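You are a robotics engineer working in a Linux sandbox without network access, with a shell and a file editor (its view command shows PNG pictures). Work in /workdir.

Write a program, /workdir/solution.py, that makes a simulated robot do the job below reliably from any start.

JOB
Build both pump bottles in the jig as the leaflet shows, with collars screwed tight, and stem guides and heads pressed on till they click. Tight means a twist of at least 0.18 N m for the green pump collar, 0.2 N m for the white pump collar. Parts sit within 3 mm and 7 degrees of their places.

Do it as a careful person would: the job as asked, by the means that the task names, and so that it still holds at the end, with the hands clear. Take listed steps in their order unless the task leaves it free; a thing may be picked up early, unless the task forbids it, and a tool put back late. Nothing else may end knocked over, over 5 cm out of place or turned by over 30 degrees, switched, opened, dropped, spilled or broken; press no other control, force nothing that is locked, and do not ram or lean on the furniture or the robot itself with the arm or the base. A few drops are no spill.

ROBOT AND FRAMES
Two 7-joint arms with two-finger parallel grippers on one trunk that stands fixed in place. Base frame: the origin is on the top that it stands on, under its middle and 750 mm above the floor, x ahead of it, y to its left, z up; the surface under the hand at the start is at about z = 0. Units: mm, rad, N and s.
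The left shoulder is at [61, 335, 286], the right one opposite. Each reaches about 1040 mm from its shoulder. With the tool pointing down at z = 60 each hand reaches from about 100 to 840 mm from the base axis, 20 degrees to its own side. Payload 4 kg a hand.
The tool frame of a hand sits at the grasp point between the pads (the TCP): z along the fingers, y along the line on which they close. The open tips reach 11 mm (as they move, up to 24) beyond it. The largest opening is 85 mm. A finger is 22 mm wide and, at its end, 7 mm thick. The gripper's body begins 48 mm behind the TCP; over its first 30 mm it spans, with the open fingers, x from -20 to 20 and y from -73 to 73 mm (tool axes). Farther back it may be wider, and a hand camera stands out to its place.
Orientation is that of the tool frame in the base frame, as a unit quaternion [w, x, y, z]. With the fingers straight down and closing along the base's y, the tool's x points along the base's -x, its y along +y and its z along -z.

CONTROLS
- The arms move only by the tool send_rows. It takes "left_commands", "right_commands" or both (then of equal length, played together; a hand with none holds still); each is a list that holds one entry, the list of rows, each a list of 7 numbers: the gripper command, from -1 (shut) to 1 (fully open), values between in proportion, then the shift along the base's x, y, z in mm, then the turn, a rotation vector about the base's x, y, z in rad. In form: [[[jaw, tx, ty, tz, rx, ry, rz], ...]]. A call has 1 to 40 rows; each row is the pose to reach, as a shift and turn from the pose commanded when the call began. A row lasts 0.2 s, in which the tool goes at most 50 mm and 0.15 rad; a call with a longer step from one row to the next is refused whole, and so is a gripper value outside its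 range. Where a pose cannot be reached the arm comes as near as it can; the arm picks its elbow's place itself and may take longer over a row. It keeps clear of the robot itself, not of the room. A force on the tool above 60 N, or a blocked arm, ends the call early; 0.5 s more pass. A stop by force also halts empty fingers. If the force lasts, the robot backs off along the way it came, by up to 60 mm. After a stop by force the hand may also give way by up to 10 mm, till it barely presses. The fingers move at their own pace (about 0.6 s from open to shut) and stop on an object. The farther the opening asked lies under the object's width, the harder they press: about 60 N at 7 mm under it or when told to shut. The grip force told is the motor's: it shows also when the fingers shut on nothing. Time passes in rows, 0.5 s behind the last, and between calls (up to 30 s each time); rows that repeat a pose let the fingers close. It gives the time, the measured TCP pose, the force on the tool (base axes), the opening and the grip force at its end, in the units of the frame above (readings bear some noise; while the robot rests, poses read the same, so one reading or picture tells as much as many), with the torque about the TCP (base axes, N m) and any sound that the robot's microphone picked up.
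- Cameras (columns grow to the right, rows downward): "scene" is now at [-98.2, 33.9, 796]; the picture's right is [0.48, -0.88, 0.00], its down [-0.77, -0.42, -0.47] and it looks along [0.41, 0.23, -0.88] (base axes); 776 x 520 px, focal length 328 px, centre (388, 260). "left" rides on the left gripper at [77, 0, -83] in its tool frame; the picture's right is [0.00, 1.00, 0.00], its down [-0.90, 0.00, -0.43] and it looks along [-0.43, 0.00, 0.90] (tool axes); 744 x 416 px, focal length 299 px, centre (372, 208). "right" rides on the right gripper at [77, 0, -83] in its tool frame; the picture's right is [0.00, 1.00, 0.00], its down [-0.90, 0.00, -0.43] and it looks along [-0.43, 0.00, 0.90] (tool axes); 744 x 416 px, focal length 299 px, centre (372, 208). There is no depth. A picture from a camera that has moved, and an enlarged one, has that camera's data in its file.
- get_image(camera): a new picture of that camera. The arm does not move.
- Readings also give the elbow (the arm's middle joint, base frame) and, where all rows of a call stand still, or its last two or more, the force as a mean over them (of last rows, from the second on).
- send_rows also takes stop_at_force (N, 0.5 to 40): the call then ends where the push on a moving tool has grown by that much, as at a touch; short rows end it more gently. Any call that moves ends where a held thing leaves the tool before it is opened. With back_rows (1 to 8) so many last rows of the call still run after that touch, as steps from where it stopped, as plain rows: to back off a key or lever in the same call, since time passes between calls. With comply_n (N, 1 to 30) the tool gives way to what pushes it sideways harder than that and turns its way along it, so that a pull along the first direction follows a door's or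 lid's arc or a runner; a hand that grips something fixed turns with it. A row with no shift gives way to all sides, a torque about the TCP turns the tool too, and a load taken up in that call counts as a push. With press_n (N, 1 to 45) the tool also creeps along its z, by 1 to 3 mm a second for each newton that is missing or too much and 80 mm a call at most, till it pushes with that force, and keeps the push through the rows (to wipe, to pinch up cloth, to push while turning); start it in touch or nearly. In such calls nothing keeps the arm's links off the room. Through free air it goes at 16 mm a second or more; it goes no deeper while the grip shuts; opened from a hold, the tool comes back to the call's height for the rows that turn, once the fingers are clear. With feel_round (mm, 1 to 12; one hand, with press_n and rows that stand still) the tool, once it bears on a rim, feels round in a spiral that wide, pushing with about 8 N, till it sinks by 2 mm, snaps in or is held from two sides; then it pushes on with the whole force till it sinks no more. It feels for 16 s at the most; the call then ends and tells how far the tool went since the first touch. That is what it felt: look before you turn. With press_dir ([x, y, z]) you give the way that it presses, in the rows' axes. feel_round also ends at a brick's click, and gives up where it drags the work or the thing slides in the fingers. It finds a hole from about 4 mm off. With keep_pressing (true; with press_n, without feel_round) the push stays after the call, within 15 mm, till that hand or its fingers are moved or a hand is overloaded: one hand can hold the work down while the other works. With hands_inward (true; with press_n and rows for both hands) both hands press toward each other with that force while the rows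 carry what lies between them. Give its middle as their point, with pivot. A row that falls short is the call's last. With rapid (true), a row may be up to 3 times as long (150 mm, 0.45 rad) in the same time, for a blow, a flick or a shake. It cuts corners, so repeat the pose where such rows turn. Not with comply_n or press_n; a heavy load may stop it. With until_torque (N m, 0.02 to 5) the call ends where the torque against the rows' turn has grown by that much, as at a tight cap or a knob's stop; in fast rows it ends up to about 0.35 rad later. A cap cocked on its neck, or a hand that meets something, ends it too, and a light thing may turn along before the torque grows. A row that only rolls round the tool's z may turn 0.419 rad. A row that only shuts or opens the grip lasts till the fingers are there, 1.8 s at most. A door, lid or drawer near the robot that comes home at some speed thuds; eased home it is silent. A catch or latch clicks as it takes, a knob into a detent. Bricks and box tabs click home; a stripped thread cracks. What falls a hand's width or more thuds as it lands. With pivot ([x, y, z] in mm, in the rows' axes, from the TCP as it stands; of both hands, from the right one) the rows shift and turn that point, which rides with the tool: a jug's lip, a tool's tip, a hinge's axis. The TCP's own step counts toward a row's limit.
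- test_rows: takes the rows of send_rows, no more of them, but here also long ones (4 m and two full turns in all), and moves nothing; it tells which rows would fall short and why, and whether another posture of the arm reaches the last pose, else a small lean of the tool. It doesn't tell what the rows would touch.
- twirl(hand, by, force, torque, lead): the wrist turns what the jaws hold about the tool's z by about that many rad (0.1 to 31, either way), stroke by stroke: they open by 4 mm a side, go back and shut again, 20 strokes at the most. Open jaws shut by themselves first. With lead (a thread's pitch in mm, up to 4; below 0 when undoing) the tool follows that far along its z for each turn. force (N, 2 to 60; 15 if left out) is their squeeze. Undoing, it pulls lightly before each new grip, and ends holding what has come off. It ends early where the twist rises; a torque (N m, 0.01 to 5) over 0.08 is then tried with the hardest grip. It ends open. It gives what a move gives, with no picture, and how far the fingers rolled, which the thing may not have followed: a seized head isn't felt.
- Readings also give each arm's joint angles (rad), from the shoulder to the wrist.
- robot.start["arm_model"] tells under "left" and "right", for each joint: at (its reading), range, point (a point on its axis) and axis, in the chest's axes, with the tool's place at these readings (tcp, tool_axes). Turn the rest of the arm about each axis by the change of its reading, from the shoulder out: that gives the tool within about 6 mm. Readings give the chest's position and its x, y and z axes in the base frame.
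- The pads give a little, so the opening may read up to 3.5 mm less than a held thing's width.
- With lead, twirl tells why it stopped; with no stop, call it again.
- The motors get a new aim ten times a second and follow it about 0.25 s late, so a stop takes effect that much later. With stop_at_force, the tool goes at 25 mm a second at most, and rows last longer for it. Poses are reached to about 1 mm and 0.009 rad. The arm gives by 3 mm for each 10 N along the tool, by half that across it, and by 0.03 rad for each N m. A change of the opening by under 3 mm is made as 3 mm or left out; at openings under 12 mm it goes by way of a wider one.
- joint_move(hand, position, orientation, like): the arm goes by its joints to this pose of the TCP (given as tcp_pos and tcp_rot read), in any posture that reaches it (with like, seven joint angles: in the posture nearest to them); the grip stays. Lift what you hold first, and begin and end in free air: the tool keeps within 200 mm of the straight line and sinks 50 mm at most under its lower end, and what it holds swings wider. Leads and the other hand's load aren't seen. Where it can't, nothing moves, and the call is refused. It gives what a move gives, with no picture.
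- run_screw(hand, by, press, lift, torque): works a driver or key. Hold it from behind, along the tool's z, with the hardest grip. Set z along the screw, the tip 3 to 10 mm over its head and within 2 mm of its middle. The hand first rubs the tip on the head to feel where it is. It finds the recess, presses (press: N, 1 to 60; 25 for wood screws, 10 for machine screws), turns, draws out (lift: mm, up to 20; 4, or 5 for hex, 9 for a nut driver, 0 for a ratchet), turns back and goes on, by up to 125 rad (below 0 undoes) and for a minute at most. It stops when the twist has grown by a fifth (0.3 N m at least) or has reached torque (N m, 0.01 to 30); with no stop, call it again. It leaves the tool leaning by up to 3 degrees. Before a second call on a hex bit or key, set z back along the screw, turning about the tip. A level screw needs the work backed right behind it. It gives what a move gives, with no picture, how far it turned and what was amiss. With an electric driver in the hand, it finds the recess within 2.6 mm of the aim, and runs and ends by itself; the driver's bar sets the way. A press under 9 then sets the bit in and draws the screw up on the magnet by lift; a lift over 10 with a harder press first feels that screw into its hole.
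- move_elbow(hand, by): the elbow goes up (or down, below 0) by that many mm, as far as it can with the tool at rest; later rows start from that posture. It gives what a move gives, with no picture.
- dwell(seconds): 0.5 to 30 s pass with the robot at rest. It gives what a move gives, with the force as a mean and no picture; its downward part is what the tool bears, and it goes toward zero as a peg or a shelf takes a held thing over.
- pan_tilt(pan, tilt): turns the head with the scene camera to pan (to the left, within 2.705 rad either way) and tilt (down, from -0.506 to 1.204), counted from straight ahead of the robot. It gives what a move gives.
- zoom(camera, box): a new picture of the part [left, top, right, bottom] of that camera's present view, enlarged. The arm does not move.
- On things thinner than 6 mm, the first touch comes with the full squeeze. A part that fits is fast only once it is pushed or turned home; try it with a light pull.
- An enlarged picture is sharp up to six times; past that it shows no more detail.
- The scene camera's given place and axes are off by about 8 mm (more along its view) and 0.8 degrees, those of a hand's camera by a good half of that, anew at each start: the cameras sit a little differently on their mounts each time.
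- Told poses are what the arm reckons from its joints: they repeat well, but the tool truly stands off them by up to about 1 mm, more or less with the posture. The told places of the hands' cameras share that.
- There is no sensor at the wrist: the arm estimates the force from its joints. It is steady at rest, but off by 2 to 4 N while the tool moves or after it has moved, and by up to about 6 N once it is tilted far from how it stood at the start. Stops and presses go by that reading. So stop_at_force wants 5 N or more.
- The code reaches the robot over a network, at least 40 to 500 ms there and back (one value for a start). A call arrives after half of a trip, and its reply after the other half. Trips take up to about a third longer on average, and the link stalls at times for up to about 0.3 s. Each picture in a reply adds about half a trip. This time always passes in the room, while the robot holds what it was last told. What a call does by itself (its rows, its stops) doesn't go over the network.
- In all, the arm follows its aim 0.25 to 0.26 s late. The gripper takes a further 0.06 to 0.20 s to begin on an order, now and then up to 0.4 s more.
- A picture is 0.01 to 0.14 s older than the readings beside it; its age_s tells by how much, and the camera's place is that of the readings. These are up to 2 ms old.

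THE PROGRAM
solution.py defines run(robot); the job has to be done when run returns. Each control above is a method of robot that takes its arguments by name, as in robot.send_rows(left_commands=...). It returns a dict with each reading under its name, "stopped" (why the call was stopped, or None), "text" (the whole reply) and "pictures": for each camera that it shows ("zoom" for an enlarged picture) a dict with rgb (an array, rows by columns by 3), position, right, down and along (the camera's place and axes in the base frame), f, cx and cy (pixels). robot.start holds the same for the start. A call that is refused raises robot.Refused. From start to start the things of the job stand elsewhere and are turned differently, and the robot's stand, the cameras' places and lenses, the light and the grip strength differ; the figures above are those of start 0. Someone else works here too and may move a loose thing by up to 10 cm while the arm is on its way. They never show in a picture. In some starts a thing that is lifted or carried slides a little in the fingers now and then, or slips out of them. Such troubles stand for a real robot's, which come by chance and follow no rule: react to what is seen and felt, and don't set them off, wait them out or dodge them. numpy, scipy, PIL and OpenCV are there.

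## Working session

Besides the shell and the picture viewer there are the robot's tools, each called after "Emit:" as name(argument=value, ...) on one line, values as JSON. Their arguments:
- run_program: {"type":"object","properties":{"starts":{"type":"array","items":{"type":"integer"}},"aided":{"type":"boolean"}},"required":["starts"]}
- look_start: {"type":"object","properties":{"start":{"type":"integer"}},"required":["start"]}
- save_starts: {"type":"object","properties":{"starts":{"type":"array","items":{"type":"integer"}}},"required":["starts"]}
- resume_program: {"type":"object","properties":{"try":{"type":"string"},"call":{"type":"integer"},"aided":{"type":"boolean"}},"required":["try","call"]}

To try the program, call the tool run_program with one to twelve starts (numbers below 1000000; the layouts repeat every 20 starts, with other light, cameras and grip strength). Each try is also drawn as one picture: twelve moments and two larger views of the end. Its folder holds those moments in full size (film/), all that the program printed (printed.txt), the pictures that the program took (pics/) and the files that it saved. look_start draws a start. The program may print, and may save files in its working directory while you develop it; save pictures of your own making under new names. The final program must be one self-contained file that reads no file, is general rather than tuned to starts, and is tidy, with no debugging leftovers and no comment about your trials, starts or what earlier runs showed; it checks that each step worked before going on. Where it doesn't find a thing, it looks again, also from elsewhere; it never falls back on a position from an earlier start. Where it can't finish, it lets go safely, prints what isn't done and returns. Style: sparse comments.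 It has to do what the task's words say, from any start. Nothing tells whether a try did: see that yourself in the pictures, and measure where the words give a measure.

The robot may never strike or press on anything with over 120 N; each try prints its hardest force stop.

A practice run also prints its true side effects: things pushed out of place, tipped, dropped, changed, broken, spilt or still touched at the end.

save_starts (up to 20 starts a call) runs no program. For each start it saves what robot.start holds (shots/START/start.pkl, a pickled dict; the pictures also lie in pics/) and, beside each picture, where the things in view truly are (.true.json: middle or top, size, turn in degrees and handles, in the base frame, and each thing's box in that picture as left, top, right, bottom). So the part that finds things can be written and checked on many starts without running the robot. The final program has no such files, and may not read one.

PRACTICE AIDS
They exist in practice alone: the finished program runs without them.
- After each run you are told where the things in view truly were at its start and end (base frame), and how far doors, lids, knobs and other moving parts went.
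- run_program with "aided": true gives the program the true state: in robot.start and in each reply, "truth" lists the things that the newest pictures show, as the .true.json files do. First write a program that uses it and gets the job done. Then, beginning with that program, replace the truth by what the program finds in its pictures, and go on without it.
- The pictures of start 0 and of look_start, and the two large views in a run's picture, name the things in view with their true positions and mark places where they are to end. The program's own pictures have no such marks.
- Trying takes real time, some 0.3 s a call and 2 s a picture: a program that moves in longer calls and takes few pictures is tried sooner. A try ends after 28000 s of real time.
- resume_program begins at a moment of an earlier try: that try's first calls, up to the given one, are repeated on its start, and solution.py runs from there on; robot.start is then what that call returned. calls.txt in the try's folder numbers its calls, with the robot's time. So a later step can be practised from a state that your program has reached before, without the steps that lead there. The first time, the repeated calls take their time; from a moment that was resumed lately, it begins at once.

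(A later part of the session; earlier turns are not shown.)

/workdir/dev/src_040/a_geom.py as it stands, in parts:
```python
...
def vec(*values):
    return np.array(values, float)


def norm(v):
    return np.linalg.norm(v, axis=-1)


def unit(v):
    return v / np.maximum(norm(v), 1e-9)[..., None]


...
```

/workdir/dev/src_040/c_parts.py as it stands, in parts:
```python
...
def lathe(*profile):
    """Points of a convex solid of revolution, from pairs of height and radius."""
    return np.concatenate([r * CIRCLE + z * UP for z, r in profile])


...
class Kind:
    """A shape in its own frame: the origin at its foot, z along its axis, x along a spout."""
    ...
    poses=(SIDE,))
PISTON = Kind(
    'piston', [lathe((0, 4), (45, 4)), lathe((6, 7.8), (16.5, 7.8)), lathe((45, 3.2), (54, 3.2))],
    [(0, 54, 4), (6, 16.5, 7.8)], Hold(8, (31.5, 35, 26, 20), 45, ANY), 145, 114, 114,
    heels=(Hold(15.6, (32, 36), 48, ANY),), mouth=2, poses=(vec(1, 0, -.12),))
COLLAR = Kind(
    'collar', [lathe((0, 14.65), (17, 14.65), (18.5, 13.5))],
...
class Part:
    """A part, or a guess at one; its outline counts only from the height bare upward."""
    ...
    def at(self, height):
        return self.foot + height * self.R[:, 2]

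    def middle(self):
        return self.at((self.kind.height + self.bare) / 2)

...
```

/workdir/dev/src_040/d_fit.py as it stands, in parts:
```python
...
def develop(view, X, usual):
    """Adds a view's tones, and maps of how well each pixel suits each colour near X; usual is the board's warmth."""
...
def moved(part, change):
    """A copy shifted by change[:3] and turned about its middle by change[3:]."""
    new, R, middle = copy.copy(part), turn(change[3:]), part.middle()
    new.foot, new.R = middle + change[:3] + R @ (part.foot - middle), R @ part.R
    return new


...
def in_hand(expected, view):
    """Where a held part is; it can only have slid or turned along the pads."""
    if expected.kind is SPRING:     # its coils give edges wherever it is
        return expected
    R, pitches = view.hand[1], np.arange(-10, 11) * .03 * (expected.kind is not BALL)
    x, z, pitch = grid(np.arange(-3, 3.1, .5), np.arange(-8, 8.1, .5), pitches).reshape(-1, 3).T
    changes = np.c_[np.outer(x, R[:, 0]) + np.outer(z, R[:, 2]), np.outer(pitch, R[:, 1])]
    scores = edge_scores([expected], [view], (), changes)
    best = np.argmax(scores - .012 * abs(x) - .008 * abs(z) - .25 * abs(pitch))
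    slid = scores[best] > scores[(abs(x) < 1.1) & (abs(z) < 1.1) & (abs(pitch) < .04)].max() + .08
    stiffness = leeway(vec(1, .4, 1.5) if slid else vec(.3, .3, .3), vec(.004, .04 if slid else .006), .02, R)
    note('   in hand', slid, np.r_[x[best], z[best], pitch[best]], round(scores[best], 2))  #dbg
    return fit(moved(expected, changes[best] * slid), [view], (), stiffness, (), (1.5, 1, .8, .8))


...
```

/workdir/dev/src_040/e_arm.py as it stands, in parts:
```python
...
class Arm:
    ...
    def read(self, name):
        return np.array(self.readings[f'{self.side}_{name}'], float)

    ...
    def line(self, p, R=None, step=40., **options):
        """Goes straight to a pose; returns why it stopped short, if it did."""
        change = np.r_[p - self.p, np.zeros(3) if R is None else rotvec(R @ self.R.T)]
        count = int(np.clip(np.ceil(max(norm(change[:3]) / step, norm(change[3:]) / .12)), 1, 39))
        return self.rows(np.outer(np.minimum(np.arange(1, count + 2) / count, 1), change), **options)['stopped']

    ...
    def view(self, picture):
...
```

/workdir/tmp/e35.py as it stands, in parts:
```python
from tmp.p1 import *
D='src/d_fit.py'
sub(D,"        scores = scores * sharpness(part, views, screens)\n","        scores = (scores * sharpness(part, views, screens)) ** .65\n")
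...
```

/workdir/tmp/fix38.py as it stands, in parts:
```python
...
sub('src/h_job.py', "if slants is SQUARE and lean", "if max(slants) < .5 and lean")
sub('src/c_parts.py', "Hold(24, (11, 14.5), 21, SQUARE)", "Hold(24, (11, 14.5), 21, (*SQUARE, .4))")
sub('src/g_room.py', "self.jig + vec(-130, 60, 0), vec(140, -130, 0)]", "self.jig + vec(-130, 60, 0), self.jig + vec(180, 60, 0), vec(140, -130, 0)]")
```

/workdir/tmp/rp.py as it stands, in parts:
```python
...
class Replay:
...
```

```bash
cd /workdir; cat src/f_plan.py; sed -n '/^SHOULDER/,$p' src/a_geom.py
```

```text
# ---------------------------------------------------------------- choosing how to take a part and how to put it in

HOVER, SHOVE, APART, MEETING = 55., 95., 100., vec(350, 0, 370)
LYING, LEANING = (-np.pi / 2, np.pi / 2), (-2.4, -2, -1.2, -.8, -.4, .4, .8, 1.2, 2, 2.4, np.pi)


@dataclass
class Placing:
    cost: float
    start: tuple        # the pose and posture from which the hand first looks at the place
    foot: np.ndarray    # where the part is put, and its axes there
    axes: np.ndarray


@dataclass
class Plan:
    cost: float
    arm: Arm
    part: Part
    hold: Hold
    grip: tuple         # the tool's place and axes in the part's frame
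    opening: float
    start: tuple        # the pose and posture from which the hand first looks at the part


def ball_grips(slants):
    """A ball can also be taken by a corner of the pads."""
    spin, slant, aside = grid(np.arange(24) * np.pi / 12, slants, [0, -7, 7]).reshape(-1, 3).T
    R = about(2, spin) @ TOOL_DOWN @ about(1, slant)
    p = (BALL.hold.levels[0] + 5) * UP - (tip_reach(BALL.width) - 5) * R[:, :, 2] + aside[:, None] * R[:, :, 0]
    return p, R, 1 + 3 * abs(slant) + abs(aside) / 5


def grips(part, hold, slants):
    """Tool places and axes in a part's frame, and the cost of each."""
    slants, by_heel = sorted({sign * slant for slant in slants for sign in (-1, 1)}), hold is not part.kind.hold
    if part.kind is BALL:
        return ball_grips(slants)
    axes = (part.flipped() if by_heel else part).R
    across = np.cross(UP, axes[:, 2]) if lean(axes[:, 2]) > .05 else vec(0, 1, 0)
    spins = [0, np.pi] if hold is HEAD.hold else np.arctan2(*(across @ axes)[1::-1]) + np.arange(24) * np.pi / 12
    spin, slant, rank, depth = grid(spins, slants, range(len(hold.levels)), [1.5, 3, 5]).reshape(-1, 4).T
    cos, sin = np.cos(slant) + 1e-9, abs(np.sin(slant)) + 1e-9
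    height = np.take(hold.levels, rank.astype(int)) + depth * cos + PAD_HALF * sin - 5 * (cos + sin - 1)
    above = np.minimum(hold.top - height, PAD_HALF / sin)
    touch = above + np.minimum(depth / cos, PAD_HALF / sin)
    R = about(2, spin) @ TOOL_DOWN @ about(1, slant)
    p = height[:, None] * UP - (tip_reach(hold.width) - depth)[:, None] * R[:, :, 2]
    tilt = lean(-(axes @ R)[:, :, 2])
    cost = (1.5 * abs(slant) + .7 * tilt + .3 * rank + np.maximum(12 - touch, 0) / 10
            + np.maximum(4 - depth - above * cos, 0) ** 2 / 2)
    useful = (touch > 5) & (tilt < 1.15) & ((slant != 0) | (depth == 3))
    if by_heel:
        p, R, cost = part.kind.height * UP + p @ about(0, np.pi), about(0, np.pi) @ R, cost + tilt - 1.5 * abs(slant)
        useful &= R[:, 2, 0] < .3       # the camera must leave the part's top to the other hand
    return p[useful], R[useful], cost[useful]


def finger_room(p, R, gaps, solids):
    """The least room round the fingers, at these openings and on their way in."""
    tips = np.concatenate([finger_points(gap) for gap in gaps] + [finger_points(gaps[0]) - 25 * UP])
    return clearance(p[:, None] + tips @ R.swapaxes(1, 2), 0, solids, 8.)


def tried_before(arm, R):
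    """The cost of tool axes like those with which the arm has just failed."""
    return sum(2 * ((R * tried).sum((1, 2)) > 2.7) for tried in arm.failed)


def outlook(p, R, lowest, ceiling, back):
    """A place over p where all that hangs under the tool clears the ceiling, drawn back for the camera's sake."""
    p = p - back * unit(R[..., 0] * vec(1, 1, 0))
    return p + np.maximum(ceiling - lowest - p[..., 2], 0)[..., None] * UP


def lowest(R, points):
    return (R[..., 2, :] @ points.T).min(-1)


def rest_height(kind, p, R):
    """How far down a part can be brought by a tool at p with axes R in its frame."""
    if kind not in (BALL, SPRING, PISTON):
        return kind.rest
    return max(kind.rest, MOUTH + 1.5 - p[2] - lowest(R, finger_points(kind.width)))


def into_pump(kind, axis, spout_axes):
    """A goal: for any grip, the feet and axes with which a part may end in a pump, and their costs."""
    slants = (0, -.2, .2) if kind is BALL else (0,)
    turns = np.concatenate([about(2, np.arange(24) * np.pi / 12) @ about(1, slant) for slant in slants])
    turns = spout_axes[None] if kind is HEAD else turns
    costs = 3 * lean(turns[:, :, 2])
    return lambda grip: (np.tile(vec(*axis, rest_height(kind, *grip)), (len(turns), 1)), turns, costs)


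def onto_table(kind, spots, costs, slants=None):
    """A goal: on one of these spots, at one of the slants; without any, standing if the part can, or else lying."""
    slants = slants or (LYING if kind is CHAMBER else (0,))
    spot, slant, roll = grid(range(len(spots)), slants, np.arange(12) * np.pi / 6).reshape(-1, 3).T
    spot = spot.astype(int)

    def goal(grip):
        turns = about(2, roll) @ about(1, slant) @ about(2, np.arctan2(grip[1][0, 1], grip[1][1, 1]))
        bottom = lowest(turns, np.concatenate(kind.pieces))
        feet = spots[spot] - turns[:, :, 2] * vec(1, 1, 0) * kind.height / 2 - bottom[:, None] * UP
        tips = (feet + turns @ grip[0])[:, 2] + lowest(turns @ grip[1], finger_points(kind.width))
        drop = np.maximum(.5 - tips, 0)
        return feet + drop[:, None] * UP, turns, costs[spot] + 2 * drop + 99 * (drop > 8)
    return goal


def held_out(taker):
    """A goal: in mid-air, with the top toward the other arm."""
    azimuth, rise = grid(np.sign(SHOULDER[taker.side][1]) * vec(1, 1.57, 2.15), [-.6, 0, .6, 1.2]).reshape(-1, 2).T
    axes = heading(azimuth) * np.cos(rise)[:, None] + np.outer(np.sin(rise), UP)
    turns = (swing(UP, axes)[:, None] @ about(2, np.arange(12) * np.pi / 6)).reshape(-1, 3, 3)
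    return lambda grip: (MEETING - turns @ grip[0] - 40 * turns[:, :, 2], turns, np.zeros(len(turns)))


def placing(arm, kind, grip, goal, ceiling, solids, posture):
    """The best way to bring a part so gripped to a goal, coming from this posture; None if there is none."""
    feet, turns, cost = goal(grip)
    p, R = feet + turns @ grip[0], turns @ grip[1]
    below = lowest(R, (np.concatenate(kind.pieces) - grip[0]) @ grip[1])
    ways = []
    for back, aside in ((45, 0), (15, -45), (15, 45)):
        first = outlook(p + aside * unit(R[:, :, 1] * vec(1, 1, 0)), R, below, ceiling, back)
        u, reach = arm.paths(np.stack([first, outlook(p, R, below, ceiling - 12, 0), p]), R, kind.width + 10, solids)
        total = cost + reach + .15 * abs(u - posture).max(1) + abs(aside) / 25
        ways += [Placing(total[j], (first[j], R[j], u[j]), feet[j], turns[j]) for j in cheapest(total, 1)[0]]
        if reach.min() < 3:
            break
    return min(ways, key=lambda way: way.cost, default=None)


def plans(arm, part, hold, slants, goal, ceiling, solids, at_goal):
    """Some of the arm's best ways to take a part so that it can be brought to a goal."""
    grip_p, grip_R, cost = grips(part, hold, slants)
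    p, R = part.foot + grip_p @ part.R.T, part.R @ grip_R
    openings = hold.width + vec(13, 7, 4.2)
    room = np.array([finger_room(p, R, [gap, hold.width], solids) for gap in openings])
    squeeze = (vec(0, .4, 1.5)[:, None] + np.maximum(5 - room, 0) / 3 + np.maximum(1.8 - room, 0)
               + 2 * np.maximum(.5 - room, 0))
    cost, narrow = cost + squeeze.min(0) + tried_before(arm, R), squeeze.argmin(0)
    free = np.flatnonzero(room.max(0) > -.6)
    if not len(free):
        return
    hover = p - HOVER * R[:, :, 2]
    first, over = (outlook(hover, R, lowest(R, finger_points(openings[0])), ceiling, back) for back in (80, 0))
    lifted = p + (ceiling - part.lowest()) * UP
    u, reach = arm.paths(np.stack([first, over, hover, p, lifted])[:, free], R[free], openings[0], solids)
    cost = cost[free] + reach + .15 * abs(u - arm.joints()).max(1)
    found = 0
    for k in cheapest(cost, 300)[0]:
        i = free[k]
        way = np.r_[np.linspace(over[i], hover[i], 12), np.linspace(lifted[i], p[i] + 15 * UP, 12)]
        if finger_room(way, R[i][None], [openings[narrow[i]]], solids).min() < 0:
            continue
        grip = grip_p[i], grip_R[i]
        onward = placing(arm, part.kind, grip, goal, ceiling, at_goal, u[k])
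        if onward:
            yield Plan(cost[k] + onward.cost, arm, part, hold, grip, openings[narrow[i]], (first[i], R[i], u[k]))
            found += 1
            if found == 10:
                return


def handovers(giver, taker, goal, ceiling, solids, at_goal):
    """Ways to pass a part on toward a goal: the cost, where it is offered, where the taker starts, and its grip."""
    kind, grasp = giver.held.kind, giver.grasp()
    feet, turns, _ = held_out(taker)(grasp)

    def side_of(arm, grip, gap):
        p, R = feet + turns @ grip[0], turns @ grip[1]
        (u,), (cost,) = arm.all_paths(np.stack([p - APART * R[:, :, 2], p]), R, gap, solids, [0.])
        return p, R, u, cost, arm.spheres(*forward(arm.side, u[-1]), gap)
    offer_p, offer_R, offer_u, offer_cost, (centres, sizes) = side_of(giver, grasp, giver.gap)
    for slant in kind.hold.slants[:4]:
        grip_p, grip_R, grip_cost = grips(Part(kind, giver.held.colour), kind.hold, [slant])
        room = finger_room(grip_p, grip_R, [kind.width + 13, kind.width], finger_boxes(*grasp, giver.gap))
        grip_cost = grip_cost + np.maximum(6 - room, 0) / 2 + 99 * (room < .5)
        for i in cheapest(grip_cost, 6)[0]:
            grip = grip_p[i], grip_R[i]
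            p, R, u, cost, (X, radii) = side_of(taker, grip, kind.width + 13)
            between = (norm(X[:, :, None] - centres[:, None]) - radii[:, None] - sizes).min((1, 2))
            cost = cost + offer_cost + tightness(between - 10)
            for j in cheapest(cost, 1)[0]:
                onward = placing(taker, kind, grip, goal, ceiling, at_goal, u[-1, j])
                yield (grip_cost[i] + cost[j] + (onward.cost if onward else 20),
                       (offer_p[j], offer_R[j], offer_u[-1, j]), (p[j] - APART * R[j, :, 2], R[j], u[0, j]), grip)


def level_rolls(slants, count):
    """Tool axes with the fingers level, by slant and then clockwise all round."""
    slant, roll = grid(slants, np.arange(count) * -2 * np.pi / count).reshape(-1, 2).T
    return about(2, roll) @ about(1, slant) @ TOOL_DOWN


def shoves(arm, part, ceiling, solids):
    """The arm's ways to push a part into the open with the shut fingers, best with the back of one."""
    R = (level_rolls([0, .4, .7, 1], 24)[:, None] @ about(2, np.arange(4) * np.pi / 2)).reshape(-1, 3, 3)
    X, tips = part.points()[::4], finger_points(0) @ R.swapaxes(1, 2)
    heights = tips[..., 2] - tips[..., 2].min(1, keepdims=True) + part.lowest() + 2
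    weights, snags = np.exp(-heights[..., None] / 3), [solid for solid in solids if isinstance(solid, Rod)]
    ends, offsets = (tips * weights).sum(1) / weights.sum(1), [0, -1, 1] + [-2, 2] * (part.kind is BALL)
    for way, length in product(CIRCLE[::2], (SHOVE, SHOVE / 2)):
        steps, across = np.linspace(0, length, 9)[:, None, None] * way, np.cross(UP, way)
        snagged = clearance(X + steps[1:], 0, snags).min() < 5
        if clearance(X + steps + UP, 0, solids).min() < -1.5 or (snagged and length == SHOVE):
            continue
        front = np.where(heights < min(X[:, 2].max(), part.lowest() + 30) + 2, tips @ way, -99).max(1)
        p = np.outer((X @ way).min() - 5 - front, way) + np.outer((part.middle() - ends) @ across, across)
        p[:, 2] = heights[:, 0] - tips[:, 0, 2]
        aside, turns = np.repeat(offsets, len(R)), np.tile(R, (len(offsets), 1, 1))
        p = np.tile(p, (len(offsets), 1)) + np.outer(aside * min(part.kind.width / 2, 7), across)
        cost = 2 * lean(-turns[:, :, 2]) + 3 * (1 - abs(turns[:, :, 1] @ way)) + abs(aside) + tried_before(arm, turns)
        cost += (40 - clearance(X + steps[-1], 0, solids[1:], 40.)) / 10 + 4 * snagged + (length < SHOVE)
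        free = cheapest(cost, len(cost))[0]
        for step in steps[::2]:
            free = free[finger_room(p[free] + step, turns[free], [0], solids) > 1][:300]
        if len(free):
            p, turns = p[free], turns[free]
            first = outlook(p, turns, lowest(turns, finger_points(0)), ceiling, 0)
            u, reach = arm.paths(np.stack([first, p, p + steps[-1]]), turns, 0, solids)
            for j in cheapest(cost[free] + reach, 1)[0]:
                yield cost[free[j]] + reach[j], arm, part, (first[j], turns[j], u[j]), p[j], length * way


# ---------------------------------------------------------------- choosing how to screw a collar on

COLLAR_GAP, PITCH, ROLLS = 40., 4., 32


def wrench_place(axis, foot, R):
    """Where the tool is when it has these axes and grips a collar with its foot at that height."""
    return vec(*axis, foot + 9) - (tip_reach(COLLAR.width) - 6) * R[..., 2]


def descents(arm, p, R, gap, ceiling, solids):
    """Ways straight down to these poses: where they start, and for each swivel their postures and costs."""
    first = outlook(p, R, lowest(R, finger_points(gap)), ceiling - 6, 0)
    u, cost = arm.all_paths(np.stack([first, p]), R, gap, solids, np.linspace(-.9, .9, 7))
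    room = finger_room(p, R, [gap], solids)
    return first, u, cost + 99 * (room < 2) + (8 - room) / 6 + tried_before(arm, R)


def wary(radii):
    """The robot wants more room between its two elbows than their size asks for."""
    return radii + 6 * (radii > 55)


def screwings(holder, turner, axis, ceiling, solids):
    """Pairs of a hold on a bottle's body and a stroke on its collar, with their costs."""
    hold_R = level_rolls(np.outer([-1, 1], [.75, .83, .92, 1.05]).ravel(), 72)
    turn_R = level_rolls([0, -.2, .2, -.4, .4, -.6, .6], ROLLS)
    hold_p, turn_p = vec(*axis, 58) - 9 * hold_R[:, :, 2], wrench_place(axis, COLLAR.seat, turn_R)
    hold_first, hold_u, hold_cost = descents(holder, hold_p, hold_R, 85, ceiling, solids)
    turn_first, turn_u, turn_cost = descents(turner, turn_p, turn_R, COLLAR_GAP, ceiling, solids)
    turn_cost = turn_cost + 2 * lean(-turn_R[:, :, 2])
    free = turn_cost < 99
    p, R, elbow, wrist = forward(turner.side, turn_u.swapaxes(1, 2)[free])
    X, radii = turner.spheres(p, R, elbow, wrist, COLLAR_GAP)
    tips = p[..., None, :] + finger_points(COLLAR_GAP)[::3] @ R.swapaxes(-1, -2)
    X, radii = np.concatenate([X, tips], -2), np.r_[wary(radii), np.zeros(tips.shape[-2])]
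    steps = np.arange(2, 8)
    for k, i in zip(*cheapest(hold_cost + 99 * (not free.any()), 150)):
        centres, sizes = holder.spheres(*forward(holder.side, hold_u[k, -1, i]), 60)
        room = ((cdist(X.reshape(-1, 3), centres) - wary(sizes)).min(1).reshape(X.shape[:-1]) - radii).min((1, 2))
        cost = turn_cost.copy()
        cost[free] += 1.3 * tightness(room)
        cost = cost.reshape(len(cost), -1, ROLLS)
        worst = np.maximum.accumulate([np.roll(cost, -n, -1) for n in range(steps[-1] + 1)])[steps]
        worst = worst.reshape(len(steps), *free.shape) + 8 / steps[:, None, None]
        for n, m, j in zip(*cheapest(worst, 1)):
            yield (hold_cost[k, i] + worst[n, m, j], holder, (hold_first[i], hold_R[i], hold_u[k, 0, i]), hold_p[i],
                   (turn_first[j], turn_R[j], turn_u[m, 0, j]), steps[n] * 2 * np.pi / ROLLS)
SHOULDER = {'left': vec(60, 330, 285.8), 'right': vec(60, -330, 285.8)}
JOINT_SIGNS = {'left': vec(-1, 1, 1, 1, 1, 1, 1), 'right': vec(1, 1, -1, 1, -1, 1, -1)}
PAD_HALF = 11.


def tip_reach(gap):
    return np.sqrt(57.15 ** 2 - (gap / 2 - 5.85) ** 2) - 32.85


def finger_points(gap):
    face = [(2.5, 0), (7.5, .2), (10, 2), (10.8, 4.8), (PAD_HALF, 12.5), *product((4, PAD_HALF), (8, 18, 28))]
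    return np.array([(i * x, j * (gap / 2 + y), tip_reach(gap) - back) for x, back in face
                     for y in ((0, 7, 14) if back > 7 else (0, 3.5, 7)) for i in (-1, 1) for j in (-1, 1)])


def hand_spheres(gap):
    """Centres in the tool frame and radii, margins included."""
    link, knuckle = vec(gap / 2 + 19, tip_reach(gap) - 48), vec(48 + gap / 12, -66 - gap / 5)
    paired = [(0, *link, 20), (0, *(link + knuckle) / 2, 21), (0, *knuckle, 23), (0, 12, -68, 25), (58, 22, -145, 31)]
    single = [(0, 0, -105, 44), (0, 0, -145, 44), (-41, 0, -92, 27), (-41, 0, -112, 27), (77, 0, -94, 30)]
    single += [(0, 0, -z, 50) for z in (190, 230, 270, HAND)]
    rows = np.array(single + paired + [(x, -y, z, r) for x, y, z, r in paired])
    return rows[:, :3], rows[:, 3]


def arm_spheres(side, elbow, wrist):
    upper = [SHOULDER[side] + f * (elbow - SHOULDER[side]) for f in (.4, .6, .8, 1)]
    lower = [elbow + f * (wrist - elbow) for f in (.25, .5, .75)]
    return np.stack(upper + lower, -2), vec(55, 55, 60, 68, 58, 50, 50)


def forward(side, u):
    """Tool place, tool axes, elbow and wrist for joint angles u."""
    upper = about(2, u[..., 0]) @ about(1, u[..., 1])
    lower = upper @ about(2, u[..., 2]) @ about(1, u[..., 3])
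    R = lower @ about(2, u[..., 4]) @ about(1, u[..., 5]) @ about(2, u[..., 6] - np.pi)
    elbow = SHOULDER[side] + UPPER_ARM * upper[..., 2]
    wrist = elbow + FOREARM * lower[..., 2]
    return wrist + HAND * R[..., 2], R, elbow, wrist


def inverse(side, p, R, swivel):
    """Joint angles with the elbow swung to the left by swivel, and the margin to the arm's limits in mm."""
    w = p - HAND * R[..., 2] - SHOULDER[side]
    d = norm(w)
    along = (d * d + UPPER_ARM ** 2 - FOREARM ** 2) / (2 * d)
    out = np.sqrt(np.maximum(UPPER_ARM ** 2 - along ** 2, 1))
    left = unit(np.cross(UP, w))
    e = along[..., None] * unit(w) + out[..., None] * (np.cos(swivel) * np.cross(unit(w), left) + np.sin(swivel) * left)
    back = np.where((unit(e[..., :2]) * unit(w[..., :2])).sum(-1) < -.3, -1, 1)
    u1, u2 = np.arctan2(back * e[..., 1], back * e[..., 0]), back * lean(unit(e))
    upper = about(2, u1) @ about(1, u2)
    f = unit(apply(upper.swapaxes(-1, -2), w - e))
    u3, u4 = np.arctan2(f[..., 1], f[..., 0]), lean(f)
    M = (upper @ about(2, u3) @ about(1, u4)).swapaxes(-1, -2) @ R @ about(2, np.pi)
    flip = np.where(abs(np.arctan2(M[..., 1, 2], M[..., 0, 2])) > 2.2, -1, 1)
    u5, u6 = np.arctan2(flip * M[..., 1, 2], flip * M[..., 0, 2]), flip * lean(M[..., 2])
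    u7 = np.arctan2(flip * M[..., 2, 1], -flip * M[..., 2, 0])
    u = np.stack([u1, u2, u3, u4, u5, u6, u7], -1)
    joints = (vec(2.6, 2.1, 2.6, 9, 2.6, 1.95, 2.9) - abs(u)).min(-1)
    return u, np.minimum.reduce([d - 246, 730 - d, 100 * joints, 100 * (abs(u6) - .2)])


def awkwardness(u):
    """Grows where the arm winds itself up or leans back over its shoulder."""
    return np.maximum(abs(u[..., [0, 2, 4]]) - vec(1.4, .9, 1.3), 0).sum(-1) + 2 * np.maximum(-u[..., 1], 0)


def finger_boxes(p, R, gap):
    """What the fingers hide from their own camera."""
    tip = tip_reach(gap)
    blocks = [((gap / 2 + 3.5, tip - 20), (PAD_HALF + .4, 3.9, 20.4)), ((gap / 2 + 10, tip - 28), (PAD_HALF, 5, 22)),
              ((gap / 2 + 22, tip - 55), (17, 22, 22))]
    return [Box(p + R @ vec(0, side * y, z), R, half) for (y, z), half in blocks for side in (-1, 1)]
```

```bash
cd /workdir; cp -r src dev/src_041; python3 - <<'E'
from tmp.p1 import *
sub('src/d_fit.py',"""    slid = scores[best] > scores[(abs(x) < 1.1) & (abs(z) < 1.1) & (abs(pitch) < .04)].max() + .08
""","""    across = norm(np.cross(changes[:, :3], unit(expected.middle() - view.eye)))     # one picture tells no depth
    slid = scores[best] > scores[(across < 1.3) & (abs(pitch) < .04)].max() + .08
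""")
E
cat > tmp/q568b.py <<'E'
from tmp.rp import *
r=Replay('041_start568')
warm=float(re.findall(r'warmth (\S+)',open(r.dir+'/out.txt').read())[-1])
for foot,R,i in pickle.load(open('tmp/q568.pkl','rb')):
    e=Part(PISTON,'cream',foot,R); v=develop(r.view(i),e.middle(),warm)
    o=in_hand(e,v); print(i,(o.middle()-e.middle())@v.hand[1])
    for d in ((3,0),(-3,0),(0,3),(0,-3),(0,-4.5),(0,5)):
        e2=moved(e,np.r_[-v.hand[1]@vec(d[0],0,d[1]),0,0,0]); import tmp.rp as m; n=m.note; m.note=lambda *a:None
        o=in_hand(e2,v); m.note=n; print('     true slide',d,'error',(o.middle()-e.middle())@v.hand[1])
E
python3 -m tmp.q568b; grep -n -B3 -A25 "TROUBLE" runs/041_start577/out.txt | sed -n 1,70p | cut -c1-220
```

```text
   in hand False [-2.5   4.   -0.06] 0.81
271 [-0.17 -0.2   0.23]
     true slide (3, 0) error [-2.53 -0.23  3.93]
     true slide (-3, 0) error [-0.38  0.01 -0.7 ]
     true slide (0, 3) error [-2.64 -0.23  4.35]
     true slide (0, -3) error [-0.78 -0.13  2.63]
     true slide (0, -4.5) error [-2.84 -0.23  4.71]
     true slide (0, 5) error [-2.43 -0.23  3.95]
   in hand False [-2.    4.5  -0.03] 0.83
433 [-0.04 -0.32  0.24]
     true slide (3, 0) error [-2.08 -0.23  4.56]
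     true slide (-3, 0) error [-1.32 -0.28  3.32]
     true slide (0, 3) error [-2.16 -0.26  4.83]
     true slide (0, -3) error [-0.68 -0.28  2.81]
     true slide (0, -4.5) error [-0.97 -0.25  4.05]
     true slide (0, 5) error [-1.77 -0.27  4.15]
   in hand False [-2.    4.5  -0.03] 0.78
595 [-0.19 -0.13  0.11]
     true slide (3, 0) error [-2.44 -0.02  4.99]
     true slide (-3, 0) error [-0.53 -0.2   0.91]
     true slide (0, 3) error [-2.36 -0.24  4.9 ]
     true slide (0, -3) error [-0.66  0.02  2.79]
     true slide (0, -4.5) error [-0.75 -0.1   4.16]
     true slide (0, 5) error [-1.92 -0.17  4.08]
   in hand False [ 0.    0.   -0.06] 0.79
759 [-0.02 -0.12  0.1 ]
     true slide (3, 0) error [-0.41 -0.14  0.8 ]
     true slide (-3, 0) error [-0.23 -0.15  0.51]
     true slide (0, 3) error [-0.14 -0.15  0.33]
     true slide (0, -3) error [-0.74  0.02  2.6 ]
     true slide (0, -4.5) error [-0.79  0.02  4.04]
     true slide (0, 5) error [-0.14 -0.15  0.33]
   in hand False [-1.    1.5  -0.06] 0.85
761 [-0.04  0.07  0.12]
     true slide (3, 0) error [-1.54  0.03  3.08]
     true slide (-3, 0) error [-0.3   0.    0.58]
     true slide (0, 3) error [-1.63  0.03  3.28]
     true slide (0, -3) error [-0.81  0.04  2.62]
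     true slide (0, -4.5) error [-0.43 -0.06  4.24]
     true slide (0, 5) error [-1.63  0.03  3.28]
69-[176 435s]    sight [-0.3 -0.4  0. ] 0.89 [277.24 202.54] [81]
70-[177 437s]    TEXT send_rows ['heard: thud, thud', 'stopped in row 3 (right hand): the held thing left the tool; the commanded pose is now the measured one']
71-the right hand did not get through (stopped in row 3 (right hand): the held thing left the tool; the commanded pose is now the measured one)
72:[177 437s] TROUBLE 
73-[183 444s]    bore ball 0.37
74-[192 472s] board [ 26.9 -47.5   0. ] 0.0 -12.000000000000002
75-[192 472s]    whole False
76-[192 472s] ball [257.45  29.68  13.1 ] 0.0
77-[192 472s] ball [254.86  85.69  13.1 ] 0.10001935958862304
78-[192 472s] strays [(array([130.23,  41.19,  -0.  ]), np.float32(0.25)), (array([303.9 , 220.68,  32.  ]), np.float32(0.23)), (array([194.49, 379.  ,  -0.  ]), np.float32(0.22)), (array([156.72, 362.77,  -0.  ]), np.fl
79-[201 507s] board [352.46  59.08   0.  ] 0.96 0.0
80-[201 507s]    whole True
81-[201 507s] warmth -0.294
82-[201 507s] ball [254.02  24.31  13.1 ] 0.16283946037292482
83-[201 507s] ball [254.17  84.36  13.1 ] 0.15049734115600585
84-[201 507s] strays [(array([156.1 , 204.13,  -0.  ]), np.float32(0.24)), (array([306.46, -14.42,  -0.  ]), np.float32(0.23)), (array([309.67, 198.04,  32.  ]), np.float32(0.22)), (array([171.55, -90.93,  -0.  ]), np.fl
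85-[211 535s] board [58.46  0.08  0.  ] 0.0 -12.000000000000002
86-[211 535s]    whole False
87-[211 535s] ball [253.96  23.48  13.1 ] 0.0
88-[211 535s] ball [253.91  89.8   13.1 ] 0.03196926116943359
89-[211 535s] strays [(array([154.94,  85.53,  -0.  ]), np.float32(0.27)), (array([215.1 , 334.63,  -0.  ]), np.float32(0.25)), (array([ 98.72, 411.23,  -0.  ]), np.float32(0.22)), (array([452.63, 118.64,   6.  ]), np.fl
90-[221 566s] board [346.46  60.08   0.  ] 0.94 0.0
91-[221 566s]    whole False
92-[221 566s] ball [250.86  25.72  13.1 ] 0.1913090229034424
93-[221 566s] ball [250.53  85.13  13.1 ] 0.16089086532592772
94-[221 566s] strays [(array([ 189.39, -129.09,    0.  ]), np.float32(0.26)), (array([169.15, -90.49,  -0.  ]), np.float32(0.21)), (array([ 28.59, 165.58,  -0.  ]), np.float32(0.21)), (array([153.49, 204.58,  -0.  ]), np
95-[229 589s] board [352.46  60.08   0.  ] 0.95 0.0
96-[229 589s]    whole False
97-[229 589s] ball [255.44  27.16  13.1 ] 0.16889891540054724
--
114-[254 664s] strays [(array([108.15, 293.27,   0.  ]), np.float32(0.82)), (array([ -9.45, 156.6 ,  -0.  ]), np.float32(0.41)), (array([232.21, 472.43,   0.  ]), np.float32(0.29)), (array([ 42.19, 149.33,   0.  ]), np.f
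115-[254 664s] found ball [108.15 293.27   0.  ] [0. 0. 1.] 0.82
116-the ball cannot be gripped
117:[254 664s] TROUBLE 
118-[264 698s] board [-141.85   43.27    0.  ] 0.0 -12.000000000000002
119-[264 698s]    whole False
120-[264 698s] ball [252.46  24.08  13.1 ] 0.0
121-[264 698s] ball [252.46  84.08  13.1 ] 0.0
122-[264 698s] strays [(array([108.15, 292.77,  -0.  ]), np.float32(0.35)), (array([114.75, 147.26,   0.  ]), np.float32(0.24)), (array([174.79, 131.86,   0.  ]), np.float32(0.17)), (array([226.56, 448.29,  -0.  ]), np.f
123-[273 726s] board [352.46  60.08   0.  ] 0.96 0.0
124-[273 726s]    whole True
125-[273 726s] warmth -0.293
126-[273 726s] ball [254.34  24.76  13.1 ] 0.1471621036529541
127-[273 726s] ball [254.49  83.77  13.1 ] 0.23818054199218752
128-[273 726s] strays [(array([529.96,  78.58,  -0.  ]), np.float32(0.25)), (array([344.17, -98.09,  -0.  ]), np.float32(0.21)), (array([384.98, -71.81,  -0.  ]), np.float32(0.19)), (array([171.23, -91.96,  -0.  ]), np.f
129-[283 756s] board [58.46  0.08  0.  ] 0.0 -12.000000000000002
130-[283 756s]    whole False
131-[283 756s] ball [256.09  25.66  13.1 ] 0.0
132-[283 756s] ball [253.86  89.76  13.1 ] 0.10339775085449218
133-[283 756s] strays [(array([156.2 ,  85.28,   0.  ]), np.float32(0.27)), (array([514.22, 371.08,  -0.  ]), np.float32(0.26)), (array([ 98.81, 410.44,  -0.  ]), np.float32(0.25)), (array([452.5 , 118.21,   6.  ]), np.f
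134-[293 787s] board [346.46  60.08   0.  ] 0.94 0.0
135-[293 787s]    whole False
136-[293 787s] ball [250.75  26.1   13.1 ] 0.12419524192810058
137-[293 787s] ball [250.69  85.34  13.1 ] 0.22204627990722658
138-[293 787s] strays [(array([343.86, -98.56,   0.  ]), np.float32(0.29)), (array([171.49, -91.79,  -0.  ]), np.float32(0.23)), (array([ 189.65, -129.03,   -0.  ]), np.float32(0.19)), (array([223.1 ,  91.17,  -0.  ]), n
139-[301 809s] board [352.46  60.08   0.  ] 0.95 0.0
140-[301 809s]    whole False
141-[301 809s] ball [255.63  26.84  13.1 ] 0.13642611503601074
142-[301 809s] ball [254.01  83.46  13.1 ] 0.09356568654378254
--
158-[326 882s] strays [(array([108.76, 293.88,  -0.  ]), np.float32(0.94)), (array([232.7 , 472.54,   0.  ]), np.float32(0.37)), (array([ -9.14, 155.88,  -0.  ]), np.float32(0.34)), (array([ 55.25, 175.04,   0.  ]), np.f
159-[326 882s] found ball [108.76 293.88  -0.  ] [0. 0. 1.] 0.94
160-the ball cannot be gripped
161:[326 882s] TROUBLE 
162-[336 917s] board [-141.24   43.88    0.  ] 0.0 -12.000000000000002
163-[336 917s]    whole False
164-[336 917s] ball [252.46  25.08  13.1 ] 0.0
165-[336 917s] ball [252.46  85.08  13.1 ] 0.0
166-[336 917s] strays [(array([108.76, 293.38,  -0.  ]), np.float32(0.26)), (array([114.23, 147.49,  -0.  ]), np.float32(0.19)), (array([173.35, 131.23,  -0.  ]), np.float32(0.18)), (array([226.91, 448.54,  -0.  ]), np.f
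167-[345 946s] board [352.46  60.08   0.  ] 0.96 0.0
```

```bash
cd /workdir; cat > tmp/q568c.py <<'E'
from tmp.rp import *
import tmp.rp as m
m.note=lambda *a:None
r=Replay('041_start568')
warm=float(re.findall(r'warmth (\S+)',open(r.dir+'/out.txt').read())[-1])
data=[(foot,R,develop(r.view(i),foot,warm)) for foot,R,i in pickle.load(open('tmp/q568.pkl','rb'))]
src=open('src/c_parts.py').read(); line=src[src.index('PISTON = Kind('):src.index('COLLAR = Kind(')]
old="lathe((0, 4), (45, 4)), lathe((6, 7.8), (16.5, 7.8))"
for new in [old,"lathe((0, 3.3), (.8, 4), (45, 4)), lathe((6, 7), (7, 7.8), (15.7, 7.8), (16.5, 7.2))","lathe((0, 3.3), (.8, 4), (45, 4)), lathe((6, 7), (7, 7.7), (15.5, 7.7), (16.2, 7.2))",
  "lathe((0, 3.3), (.8, 4), (45, 4)), lathe((6, 7), (7, 7.6), (15.3, 7.6), (16, 7.2))","lathe((0, 4), (45, 4)), lathe((6.2, 7.6), (16, 7.6))"]:
    g=dict(vars(m)); exec(line.replace(old,new),g); K=g['PISTON']; print(new)
    for foot,R,v in data:
        e=Part(K,'cream',foot,R); errs=[]
        for d in ((0,0),(3,0),(-3,0),(0,3),(0,-3),(0,-4.5),(0,5)):
            o=in_hand(moved(e,np.r_[-v.hand[1]@vec(d[0],0,d[1]),0,0,0]),v); errs.append(((o.at(5)-e.at(5))@v.hand[1])[2])
        print('   ',v.index,np.array(errs))
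E
python3 -m tmp.q568c; sed -n 1,40p src/c_parts.py; sed -n 82,172p src/c_parts.py
```

```text
lathe((0, 4), (45, 4)), lathe((6, 7.8), (16.5, 7.8))
    271 [0.24 4.68 2.73 5.83 2.66 6.21 5.17]
    433 [0.26 5.07 3.84 5.72 2.84 4.06 4.77]
    595 [0.14 5.76 3.39 5.85 2.81 4.15 4.72]
    759 [0.12 1.25 1.36 1.75 2.57 4.02 1.75]
    761 [0.15 3.4  2.12 3.57 2.61 4.22 3.57]
lathe((0, 3.3), (.8, 4), (45, 4)), lathe((6, 7), (7, 7.8), (15.7, 7.8), (16.5, 7.2))
    271 [ 0.15  3.88  1.64 -2.74  2.62  4.77  3.55]
    433 [0.27 4.53 2.31 4.05 2.76 4.08 3.71]
    595 [0.18 4.25 2.36 3.7  2.74 4.21 3.7 ]
    759 [ 0.1   0.37  0.03 -2.61  2.56  4.02  0.37]
    761 [ 0.13  1.42  0.93 -2.71  2.54  3.99  0.93]
lathe((0, 3.3), (.8, 4), (45, 4)), lathe((6, 7), (7, 7.7), (15.5, 7.7), (16.2, 7.2))
    271 [ 0.11  3.32  1.33 -2.71  2.54  3.32  2.85]
    433 [0.24 3.38 1.82 2.91 2.69 4.02 2.91]
    595 [0.15 3.6  1.52 3.07 2.67 4.19 3.07]
    759 [ 0.02  1.3  -0.49 -2.59  2.56  4.06 -0.2 ]
    761 [ 0.06  0.24 -0.26 -2.63  2.49  0.24 -0.26]
lathe((0, 3.3), (.8, 4), (45, 4)), lathe((6, 7), (7, 7.6), (15.3, 7.6), (16, 7.2))
    271 [ 0.05  2.84  0.79 -2.72  2.53  2.84  2.34]
    433 [0.16 2.85 1.25 2.08 2.65 4.03 2.08]
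    595 [0.08 3.09 1.17 1.7  2.65 4.19 1.7 ]
    759 [-0.02 -0.89 -1.26 -2.58  2.6   0.12 -1.37]
    761 [-0.01 -0.49 -0.84 -2.69  2.5  -0.49 -1.  ]
lathe((0, 4), (45, 4)), lathe((6.2, 7.6), (16, 7.6))
    271 [ 0.11  3.63  1.32 -2.76  2.52  3.34  2.87]
    433 [0.22 3.78 1.97 3.46 2.67 4.   3.  ]
    595 [0.14 4.1  1.88 3.66 2.66 4.16 3.66]
    759 [ 0.02  1.1   0.08 -2.8   2.52  4.18  0.08]
    761 [ 0.05  0.8   0.31 -2.86  2.45  4.22  0.31]
# ---------------------------------------------------------------- the parts

CIRCLE = heading(np.linspace(0, 2 * np.pi, 48, endpoint=False))


def lathe(*profile):
    """Points of a convex solid of revolution, from pairs of height and radius."""
    return np.concatenate([r * CIRCLE + z * UP for z, r in profile])


@dataclass
class Hold:
    """Where the fingers go on a part; heights count from the end that is away from the hand."""
    width: float
    levels: tuple       # how far down the fingers may come, the best first
    top: float          # how far up the part has that width
    slants: tuple       # of the hand against the part's axis


@dataclass(eq=False)
class Kind:
    """A shape in its own frame: the origin at its foot, z along its axis, x along a spout."""
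    name: str
    pieces: list        # convex, for its outline
    rods: list          # from, to and radius, for keeping clear of it
    hold: Hold          # from the top, for putting it in
    entry: float        # its foot's height over the table where it may first touch the pump,
    rest: float         # where it is put down
    seat: float         # and where it ends
    heels: tuple = ()   # holds from the foot, for turning it over
    mouth: float = 0.   # the radii of its openings, at the top and at the foot
    cavity: float = 0.
    poses: tuple = ()   # which way is up when it has fallen over

    def __post_init__(self):
        self.height, self.width = max(piece[:, 2].max() for piece in self.pieces), self.hold and self.hold.width


SPOUT_SECTIONS = (8, 8.3, 18.5, 21), (17, 5.3, 18, 21.5), (36.8, 2.5, 17.2, 20)
SPOUT = np.array([(x, side * y, z) for x, y, low, high in SPOUT_SECTIONS for side in (-1, 1) for z in (low, high)])
BOARD_TOP, BALL_FOOT, HEAD_FOOT, CHAMBER_FOOT = 6., 13.1, 12., 15.


class Part:
    """A part, or a guess at one; its outline counts only from the height bare upward."""

    def __init__(self, kind, colour, foot=np.zeros(3), R=np.eye(3), bare=0.):
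        self.kind, self.colour, self.foot, self.R, self.bare = kind, colour, foot, R, bare
        self.score = 0.

    def __str__(self):
        return self.kind.name if self.colour in ('cream', 'steel') else f'{self.colour} {self.kind.name}'

    def at(self, height):
        return self.foot + height * self.R[:, 2]

    def middle(self):
        return self.at((self.kind.height + self.bare) / 2)

    def points(self):
        P = np.concatenate(self.kind.pieces)
        return self.foot + P[P[:, 2] >= self.bare] @ self.R.T

    def lowest(self):
        return self.foot[2] + (np.concatenate(self.kind.pieces) @ self.R[2]).min()

    def solids(self):
        rods = [Rod(self.at(low), self.at(high), r) for low, high, r in self.kind.rods]
        if self.kind is HEAD:
            rods.append(Rod(self.at(19), self.at(18) + 37 * self.R[:, 0], 4.5))
        return rods

    def spheres(self):
        rows = [(*self.at(h), r + 2) for low, high, r in self.kind.rods
                for h in np.linspace(low + r / 2, high, 2 + int((high - low) / 25))]
        rows = np.array(rows + [(*self.at(19) + 28 * self.R[:, 0], 11)] * (self.kind is HEAD))
        return rows[:, :3], rows[:, 3]

    def carried(self, p, R):
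        """A copy, taken from the frame at p with axes R into the outer one."""
        return Part(self.kind, self.colour, p + R @ self.foot, R @ self.R)

    def flipped(self):
        return Part(self.kind, self.colour, self.at(self.kind.height), self.R @ about(0, np.pi))

    def settlings(self):
        """The turns that would bring it to each of the attitudes in which it rests on a level."""
        roll = np.eye(3) if self.kind is HEAD else about(2, np.arctan2(self.R[2, 1], self.R[2, 0]))
        return rotvec(swing(unit(np.array([UP, *self.kind.poses])) @ (self.R @ roll).T, UP))

    def screens(self):
        """Boxes that stand for it where it hides something."""
        boxes = [Box(self.at((low + high) / 2), self.R, (.9 * r, .9 * r, (high - low) / 2))
                 for low, high, r in self.kind.rods]
        return boxes + ([Box(self.at(19) + 23 * self.R[:, 0], self.R, (14, 6, 3))] if self.kind is HEAD else [])

    def outline(self, view, screens=()):
        """Points on its visible outline, their pixels, outward normals, and which of them rim an opening."""
        clouds = [self.foot + piece @ self.R.T for piece in self.kind.pieces]
        above = (view.eye - self.foot) @ self.R[:, 2]
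        if self.kind.mouth and above > self.kind.height + 30:
            clouds.append(self.at(self.kind.height) + self.kind.mouth * CIRCLE @ self.R.T)
        elif self.kind.cavity and above < -30:
            clouds.append(self.foot + self.kind.cavity * CIRCLE @ self.R.T)
        hulls = []
        for X in clouds:
            uv = view.project(X)
            order = cv2.convexHull(uv.astype(np.float32), returnPoints=False)[:, 0]
            order = np.r_[order, order[0]]
            step = np.diff(uv[order], axis=0)
            hulls.append((X[order], uv[order], unit(step[:, ::-1] * vec(1, -1)), np.r_[0, np.cumsum(norm(step))]))
        scale, rows = view.scale(self.middle()), []
        spacing = scale * (1 + (self.kind.height - self.bare) / 50)
        for k, (X, uv, normals, run) in enumerate(hulls):
            at = np.arange(spacing / 2, run[-1], spacing)
            edge = np.searchsorted(run, at) - 1
            share = ((at - run[edge]) / np.diff(run)[edge])[:, None]
            points = X[edge] + share * (X[edge + 1] - X[edge])
            pixels, inner = view.project(points), k == len(self.kind.pieces)
            keep = (points - self.foot) @ self.R[:, 2] >= self.bare - .1
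            for j, (_, corners, outward, _) in enumerate(hulls[:len(self.kind.pieces)]):
                if j != k and not inner:
                    keep &= (pixels @ outward.T - (corners[:-1] * outward).sum(1)).max(1) > .4 * scale
            rows.append((points[keep], pixels[keep], normals[edge][keep], np.full(keep.sum(), inner)))
        X, uv, n, inner = (np.concatenate(column) for column in zip(*rows))
        keep = view.shows(uv, 1.5 * scale)
        beside, sight = X + .7 * n @ view.axes[:, :2].T, unit(self.middle() - view.eye)
        for screen in (*view.screens, *screens):
            if norm(np.cross(screen.centre - view.eye, sight)) < screen.size + self.kind.height / 2 + 30:
                keep &= ~screen.hides(view.eye, beside)
        return X[keep], uv[keep], n[keep], inner[keep]
```

```bash
cd /workdir; grep -n -E "found ball|TROUBLE|cannot|strays" runs/038_start532/out.txt | cut -c1-200 | head -40; cat runs/038_start532/printed.txt | tail -12; ls runs/038_start532 runs/038_start532/film; sed -n '/^class Box/,/^SHOULDER/p' src/a_geom.py
```

```text
61:[147 365s] TROUBLE 
66:[162 399s] strays [(array([298.93, 147.78,   0.  ]), np.float32(0.34)), (array([166. , 367.3,  -0. ]), np.float32(0.28)), (array([268. , 154.3,  -0. ]), np.float32(0.19)), (array([ 71.5 , 209.43,  
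71:[171 422s] strays [(array([454.68,  28.75,  -0.  ]), np.float32(0.28)), (array([243.56, -97.6 ,  -0.  ]), np.float32(0.18)), (array([ 320.19, -112.64,   -0.  ]), np.float32(0.17)), (array([202.68, 
75:[180 446s] strays [(array([54.25, 84.01,  0.  ]), np.float32(0.41)), (array([ -2.32, 119.59,  -0.  ]), np.float32(0.21)), (array([165.1 , 366.25,  -0.  ]), np.float32(0.21)), (array([299.18, 144.98
80:[189 467s] strays [(array([192.68,  84.06,   6.  ]), np.float32(0.77)), (array([ 70.83, -92.98,  -0.  ]), np.float32(0.33)), (array([235.45,  89.47,   6.  ]), np.float32(0.27)), (array([153.68,  86
81:[189 467s] found ball [192.68  84.06   6.  ] [0. 0. 1.] 0.77
86:[200 497s] TROUBLE 
91:[213 522s] strays [(array([101.14,  26.5 ,  -0.  ]), np.float32(1.0)), (array([  88.82, -130.42,   -0.  ]), np.float32(0.21)), (array([-46.77, 167.52,  -0.  ]), np.float32(0.17)), (array([203.  , -
92:[213 522s] found ball [101.14  26.5   -0.  ] [0. 0. 1.] 1.0
101:[240 580s] TROUBLE 
110:[260 626s] strays [(array([ 56.06, 204.35,  -0.  ]), np.float32(0.25)), (array([243.75, -98.78,  -0.  ]), np.float32(0.25)), (array([315.35, 127.69,   0.  ]), np.float32(0.21)), (array([454.68,  2
114:[269 650s] strays [(array([54.8 , 83.98,  0.  ]), np.float32(0.39)), (array([163.49, 366.25,  -0.  ]), np.float32(0.23)), (array([298.75, 145.58,  -0.  ]), np.float32(0.21)), (array([230.43, 357.2
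119:[278 669s] strays [(array([192.68,  83.77,   6.  ]), np.float32(0.75)), (array([235.82,  89.11,   6.  ]), np.float32(0.28)), (array([ 66.64, -37.24,  -0.  ]), np.float32(0.24)), (array([ 70.46, -9
120:[278 669s] found ball [192.68  83.77   6.  ] [0. 0. 1.] 0.6
127:[302 723s] TROUBLE 
136:[322 763s] strays [(array([242.78, -98.18,  -0.  ]), np.float32(0.26)), (array([ 56.64, 205.75,  -0.  ]), np.float32(0.21)), (array([453.99,  27.48,  -0.  ]), np.float32(0.19)), (array([314.09, 12
140:[331 787s] strays [(array([55.27, 84.42,  0.  ]), np.float32(0.35)), (array([26.  , 72.32, -0.  ]), np.float32(0.19)), (array([159.68, 348.25,  -0.  ]), np.float32(0.19)), (array([229.76, 357.25, 
145:[340 807s] strays [(array([192.68,  83.41,   6.  ]), np.float32(0.5)), (array([235.83,  89.09,   6.  ]), np.float32(0.34)), (array([192.68,  23.04,   6.  ]), np.float32(0.29)), (array([ 71.07, -93
150:[348 831s] strays [(array([411.12, -87.81,   0.  ]), np.float32(0.37)), (array([205.18, -14.75,  -0.  ]), np.float32(0.17)), (array([455.68,  27.25,  -0.  ]), np.float32(0.16)), (array([286.18, -7
154:[356 860s] strays [(array([455.19,  27.61,  -0.  ]), np.float32(0.26)), (array([55.6 , 79.75, -0.  ]), np.float32(0.21)), (array([  88.68, -131.75,   -0.  ]), np.float32(0.18)), (array([284.68, -7
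158:[365 889s] strays [(array([190.57, 327.19,  32.  ]), np.float32(0.29)), (array([ 52.56, 459.09,  -0.  ]), np.float32(0.22)), (array([228.8 , 358.52,  -0.  ]), np.float32(0.22)), (array([168.8 , 32
199:[428 970s] strays [(array([228.75, 358.75,  -0.  ]), np.float32(0.23)), (array([ 70.5 , 209.97,  -0.  ]), np.float32(0.2)), (array([149.68, 310.75,  32.  ]), np.float32(0.17)), (array([ 47.32, 194
203:[437 992s] strays [(array([300.76, 148.3 ,   0.  ]), np.float32(0.38)), (array([342.69, 157.39,  -0.  ]), np.float32(0.19)), (array([166.04, 325.93,  32.  ]), np.float32(0.17)), (array([366.68, 43
207:[447 1022s] strays [(array([  -7.74, -270.79,    0.  ]), np.float32(0.27)), (array([203.1 , -15.61,  -0.  ]), np.float32(0.19)), (array([ 104.21, -271.5 ,   -0.  ]), np.float32(0.19)), (array([  8
208:Stopped: the ball cannot be found.
Not done on the brown bottle: ball, spring, piston, collar, guide, head, tightening the collar.
[450 1033s] cpu 262

runs/038_start532:
calls.txt
film
film.png
log.pkl
out.txt
pics
printed.txt
solution.py

runs/038_start532/film:
00_0s.png
01_41s.png
02_105s.png
03_167s.png
04_214s.png
05_266s.png
06_334s.png
07_422s.png
08_532s.png
09_682s.png
10_847s.png
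11_1033s.png
class Box:
    def __init__(self, centre, R, half):
        self.centre, self.R, self.half = centre, R, vec(*half)
        self.size = norm(self.half)

    def distance(self, X):
        return outside(abs((X - self.centre) @ self.R) - self.half)

    def hides(self, eye, X):
        """Whether the box lies between the eye and each point."""
        start, ray = (eye - self.centre) @ self.R, (X - eye) @ self.R + 1e-9
        a, b = (-self.half - start) / ray, (self.half - start) / ray
        return np.maximum(np.minimum(a, b).max(-1), 0) < np.minimum(np.maximum(a, b).min(-1), 1)


class Rod:
    """A cylinder from a to b, grown all round by pad."""

    def __init__(self, a, b, radius, pad=0.):
        self.centre, self.axis, self.half = (a + b) / 2, unit(b - a), norm(b - a) / 2
        self.radius, self.pad = radius, pad
        self.size = np.hypot(self.half, radius) + pad

    def distance(self, X):
        d = X - self.centre
        along = d @ self.axis
        across = np.sqrt(np.maximum((d * d).sum(-1) - along ** 2, 0))
        return outside(np.stack([across - self.radius, abs(along) - self.half], -1)) - self.pad


def ball(centre, radius):
    return Rod(centre, centre + UP / 1000, 0, radius)


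def block(low, high):
    low, high = vec(*low), vec(*high)
    return Box((low + high) / 2, np.eye(3), (high - low) / 2)


def clearance(X, radii, solids, cap=25.):
    """Least distance of each set of spheres (..., n, 3) from the solids."""
    flat, r = X.reshape(-1, 3), np.broadcast_to(radii, X.shape[:-1]).ravel()
    least = np.full(len(flat), cap)
    square = (flat * flat).sum(1)
    for s in solids:
        near = np.flatnonzero(square - 2 * flat @ s.centre + s.centre @ s.centre < (s.size + r + cap) ** 2)
        least[near] = np.minimum(least[near], s.distance(flat[near]) - r[near])
    return least.reshape(X.shape[:-1]).min(-1)


def tightness(room):
    """The cost of passing so near to something; the margins may be used up where there is no other way."""
    return np.maximum(14 - room, 0) / 8 + np.maximum(-room, 0) + 99 * (room < -5)


# ---------------------------------------------------------------- the arms' shape and reach

UPPER_ARM, FOREARM, HAND = 420.8, 314.4, 309.5
SHOULDER = {'left': vec(60, 330, 285.8), 'right': vec(60, -330, 285.8)}
```

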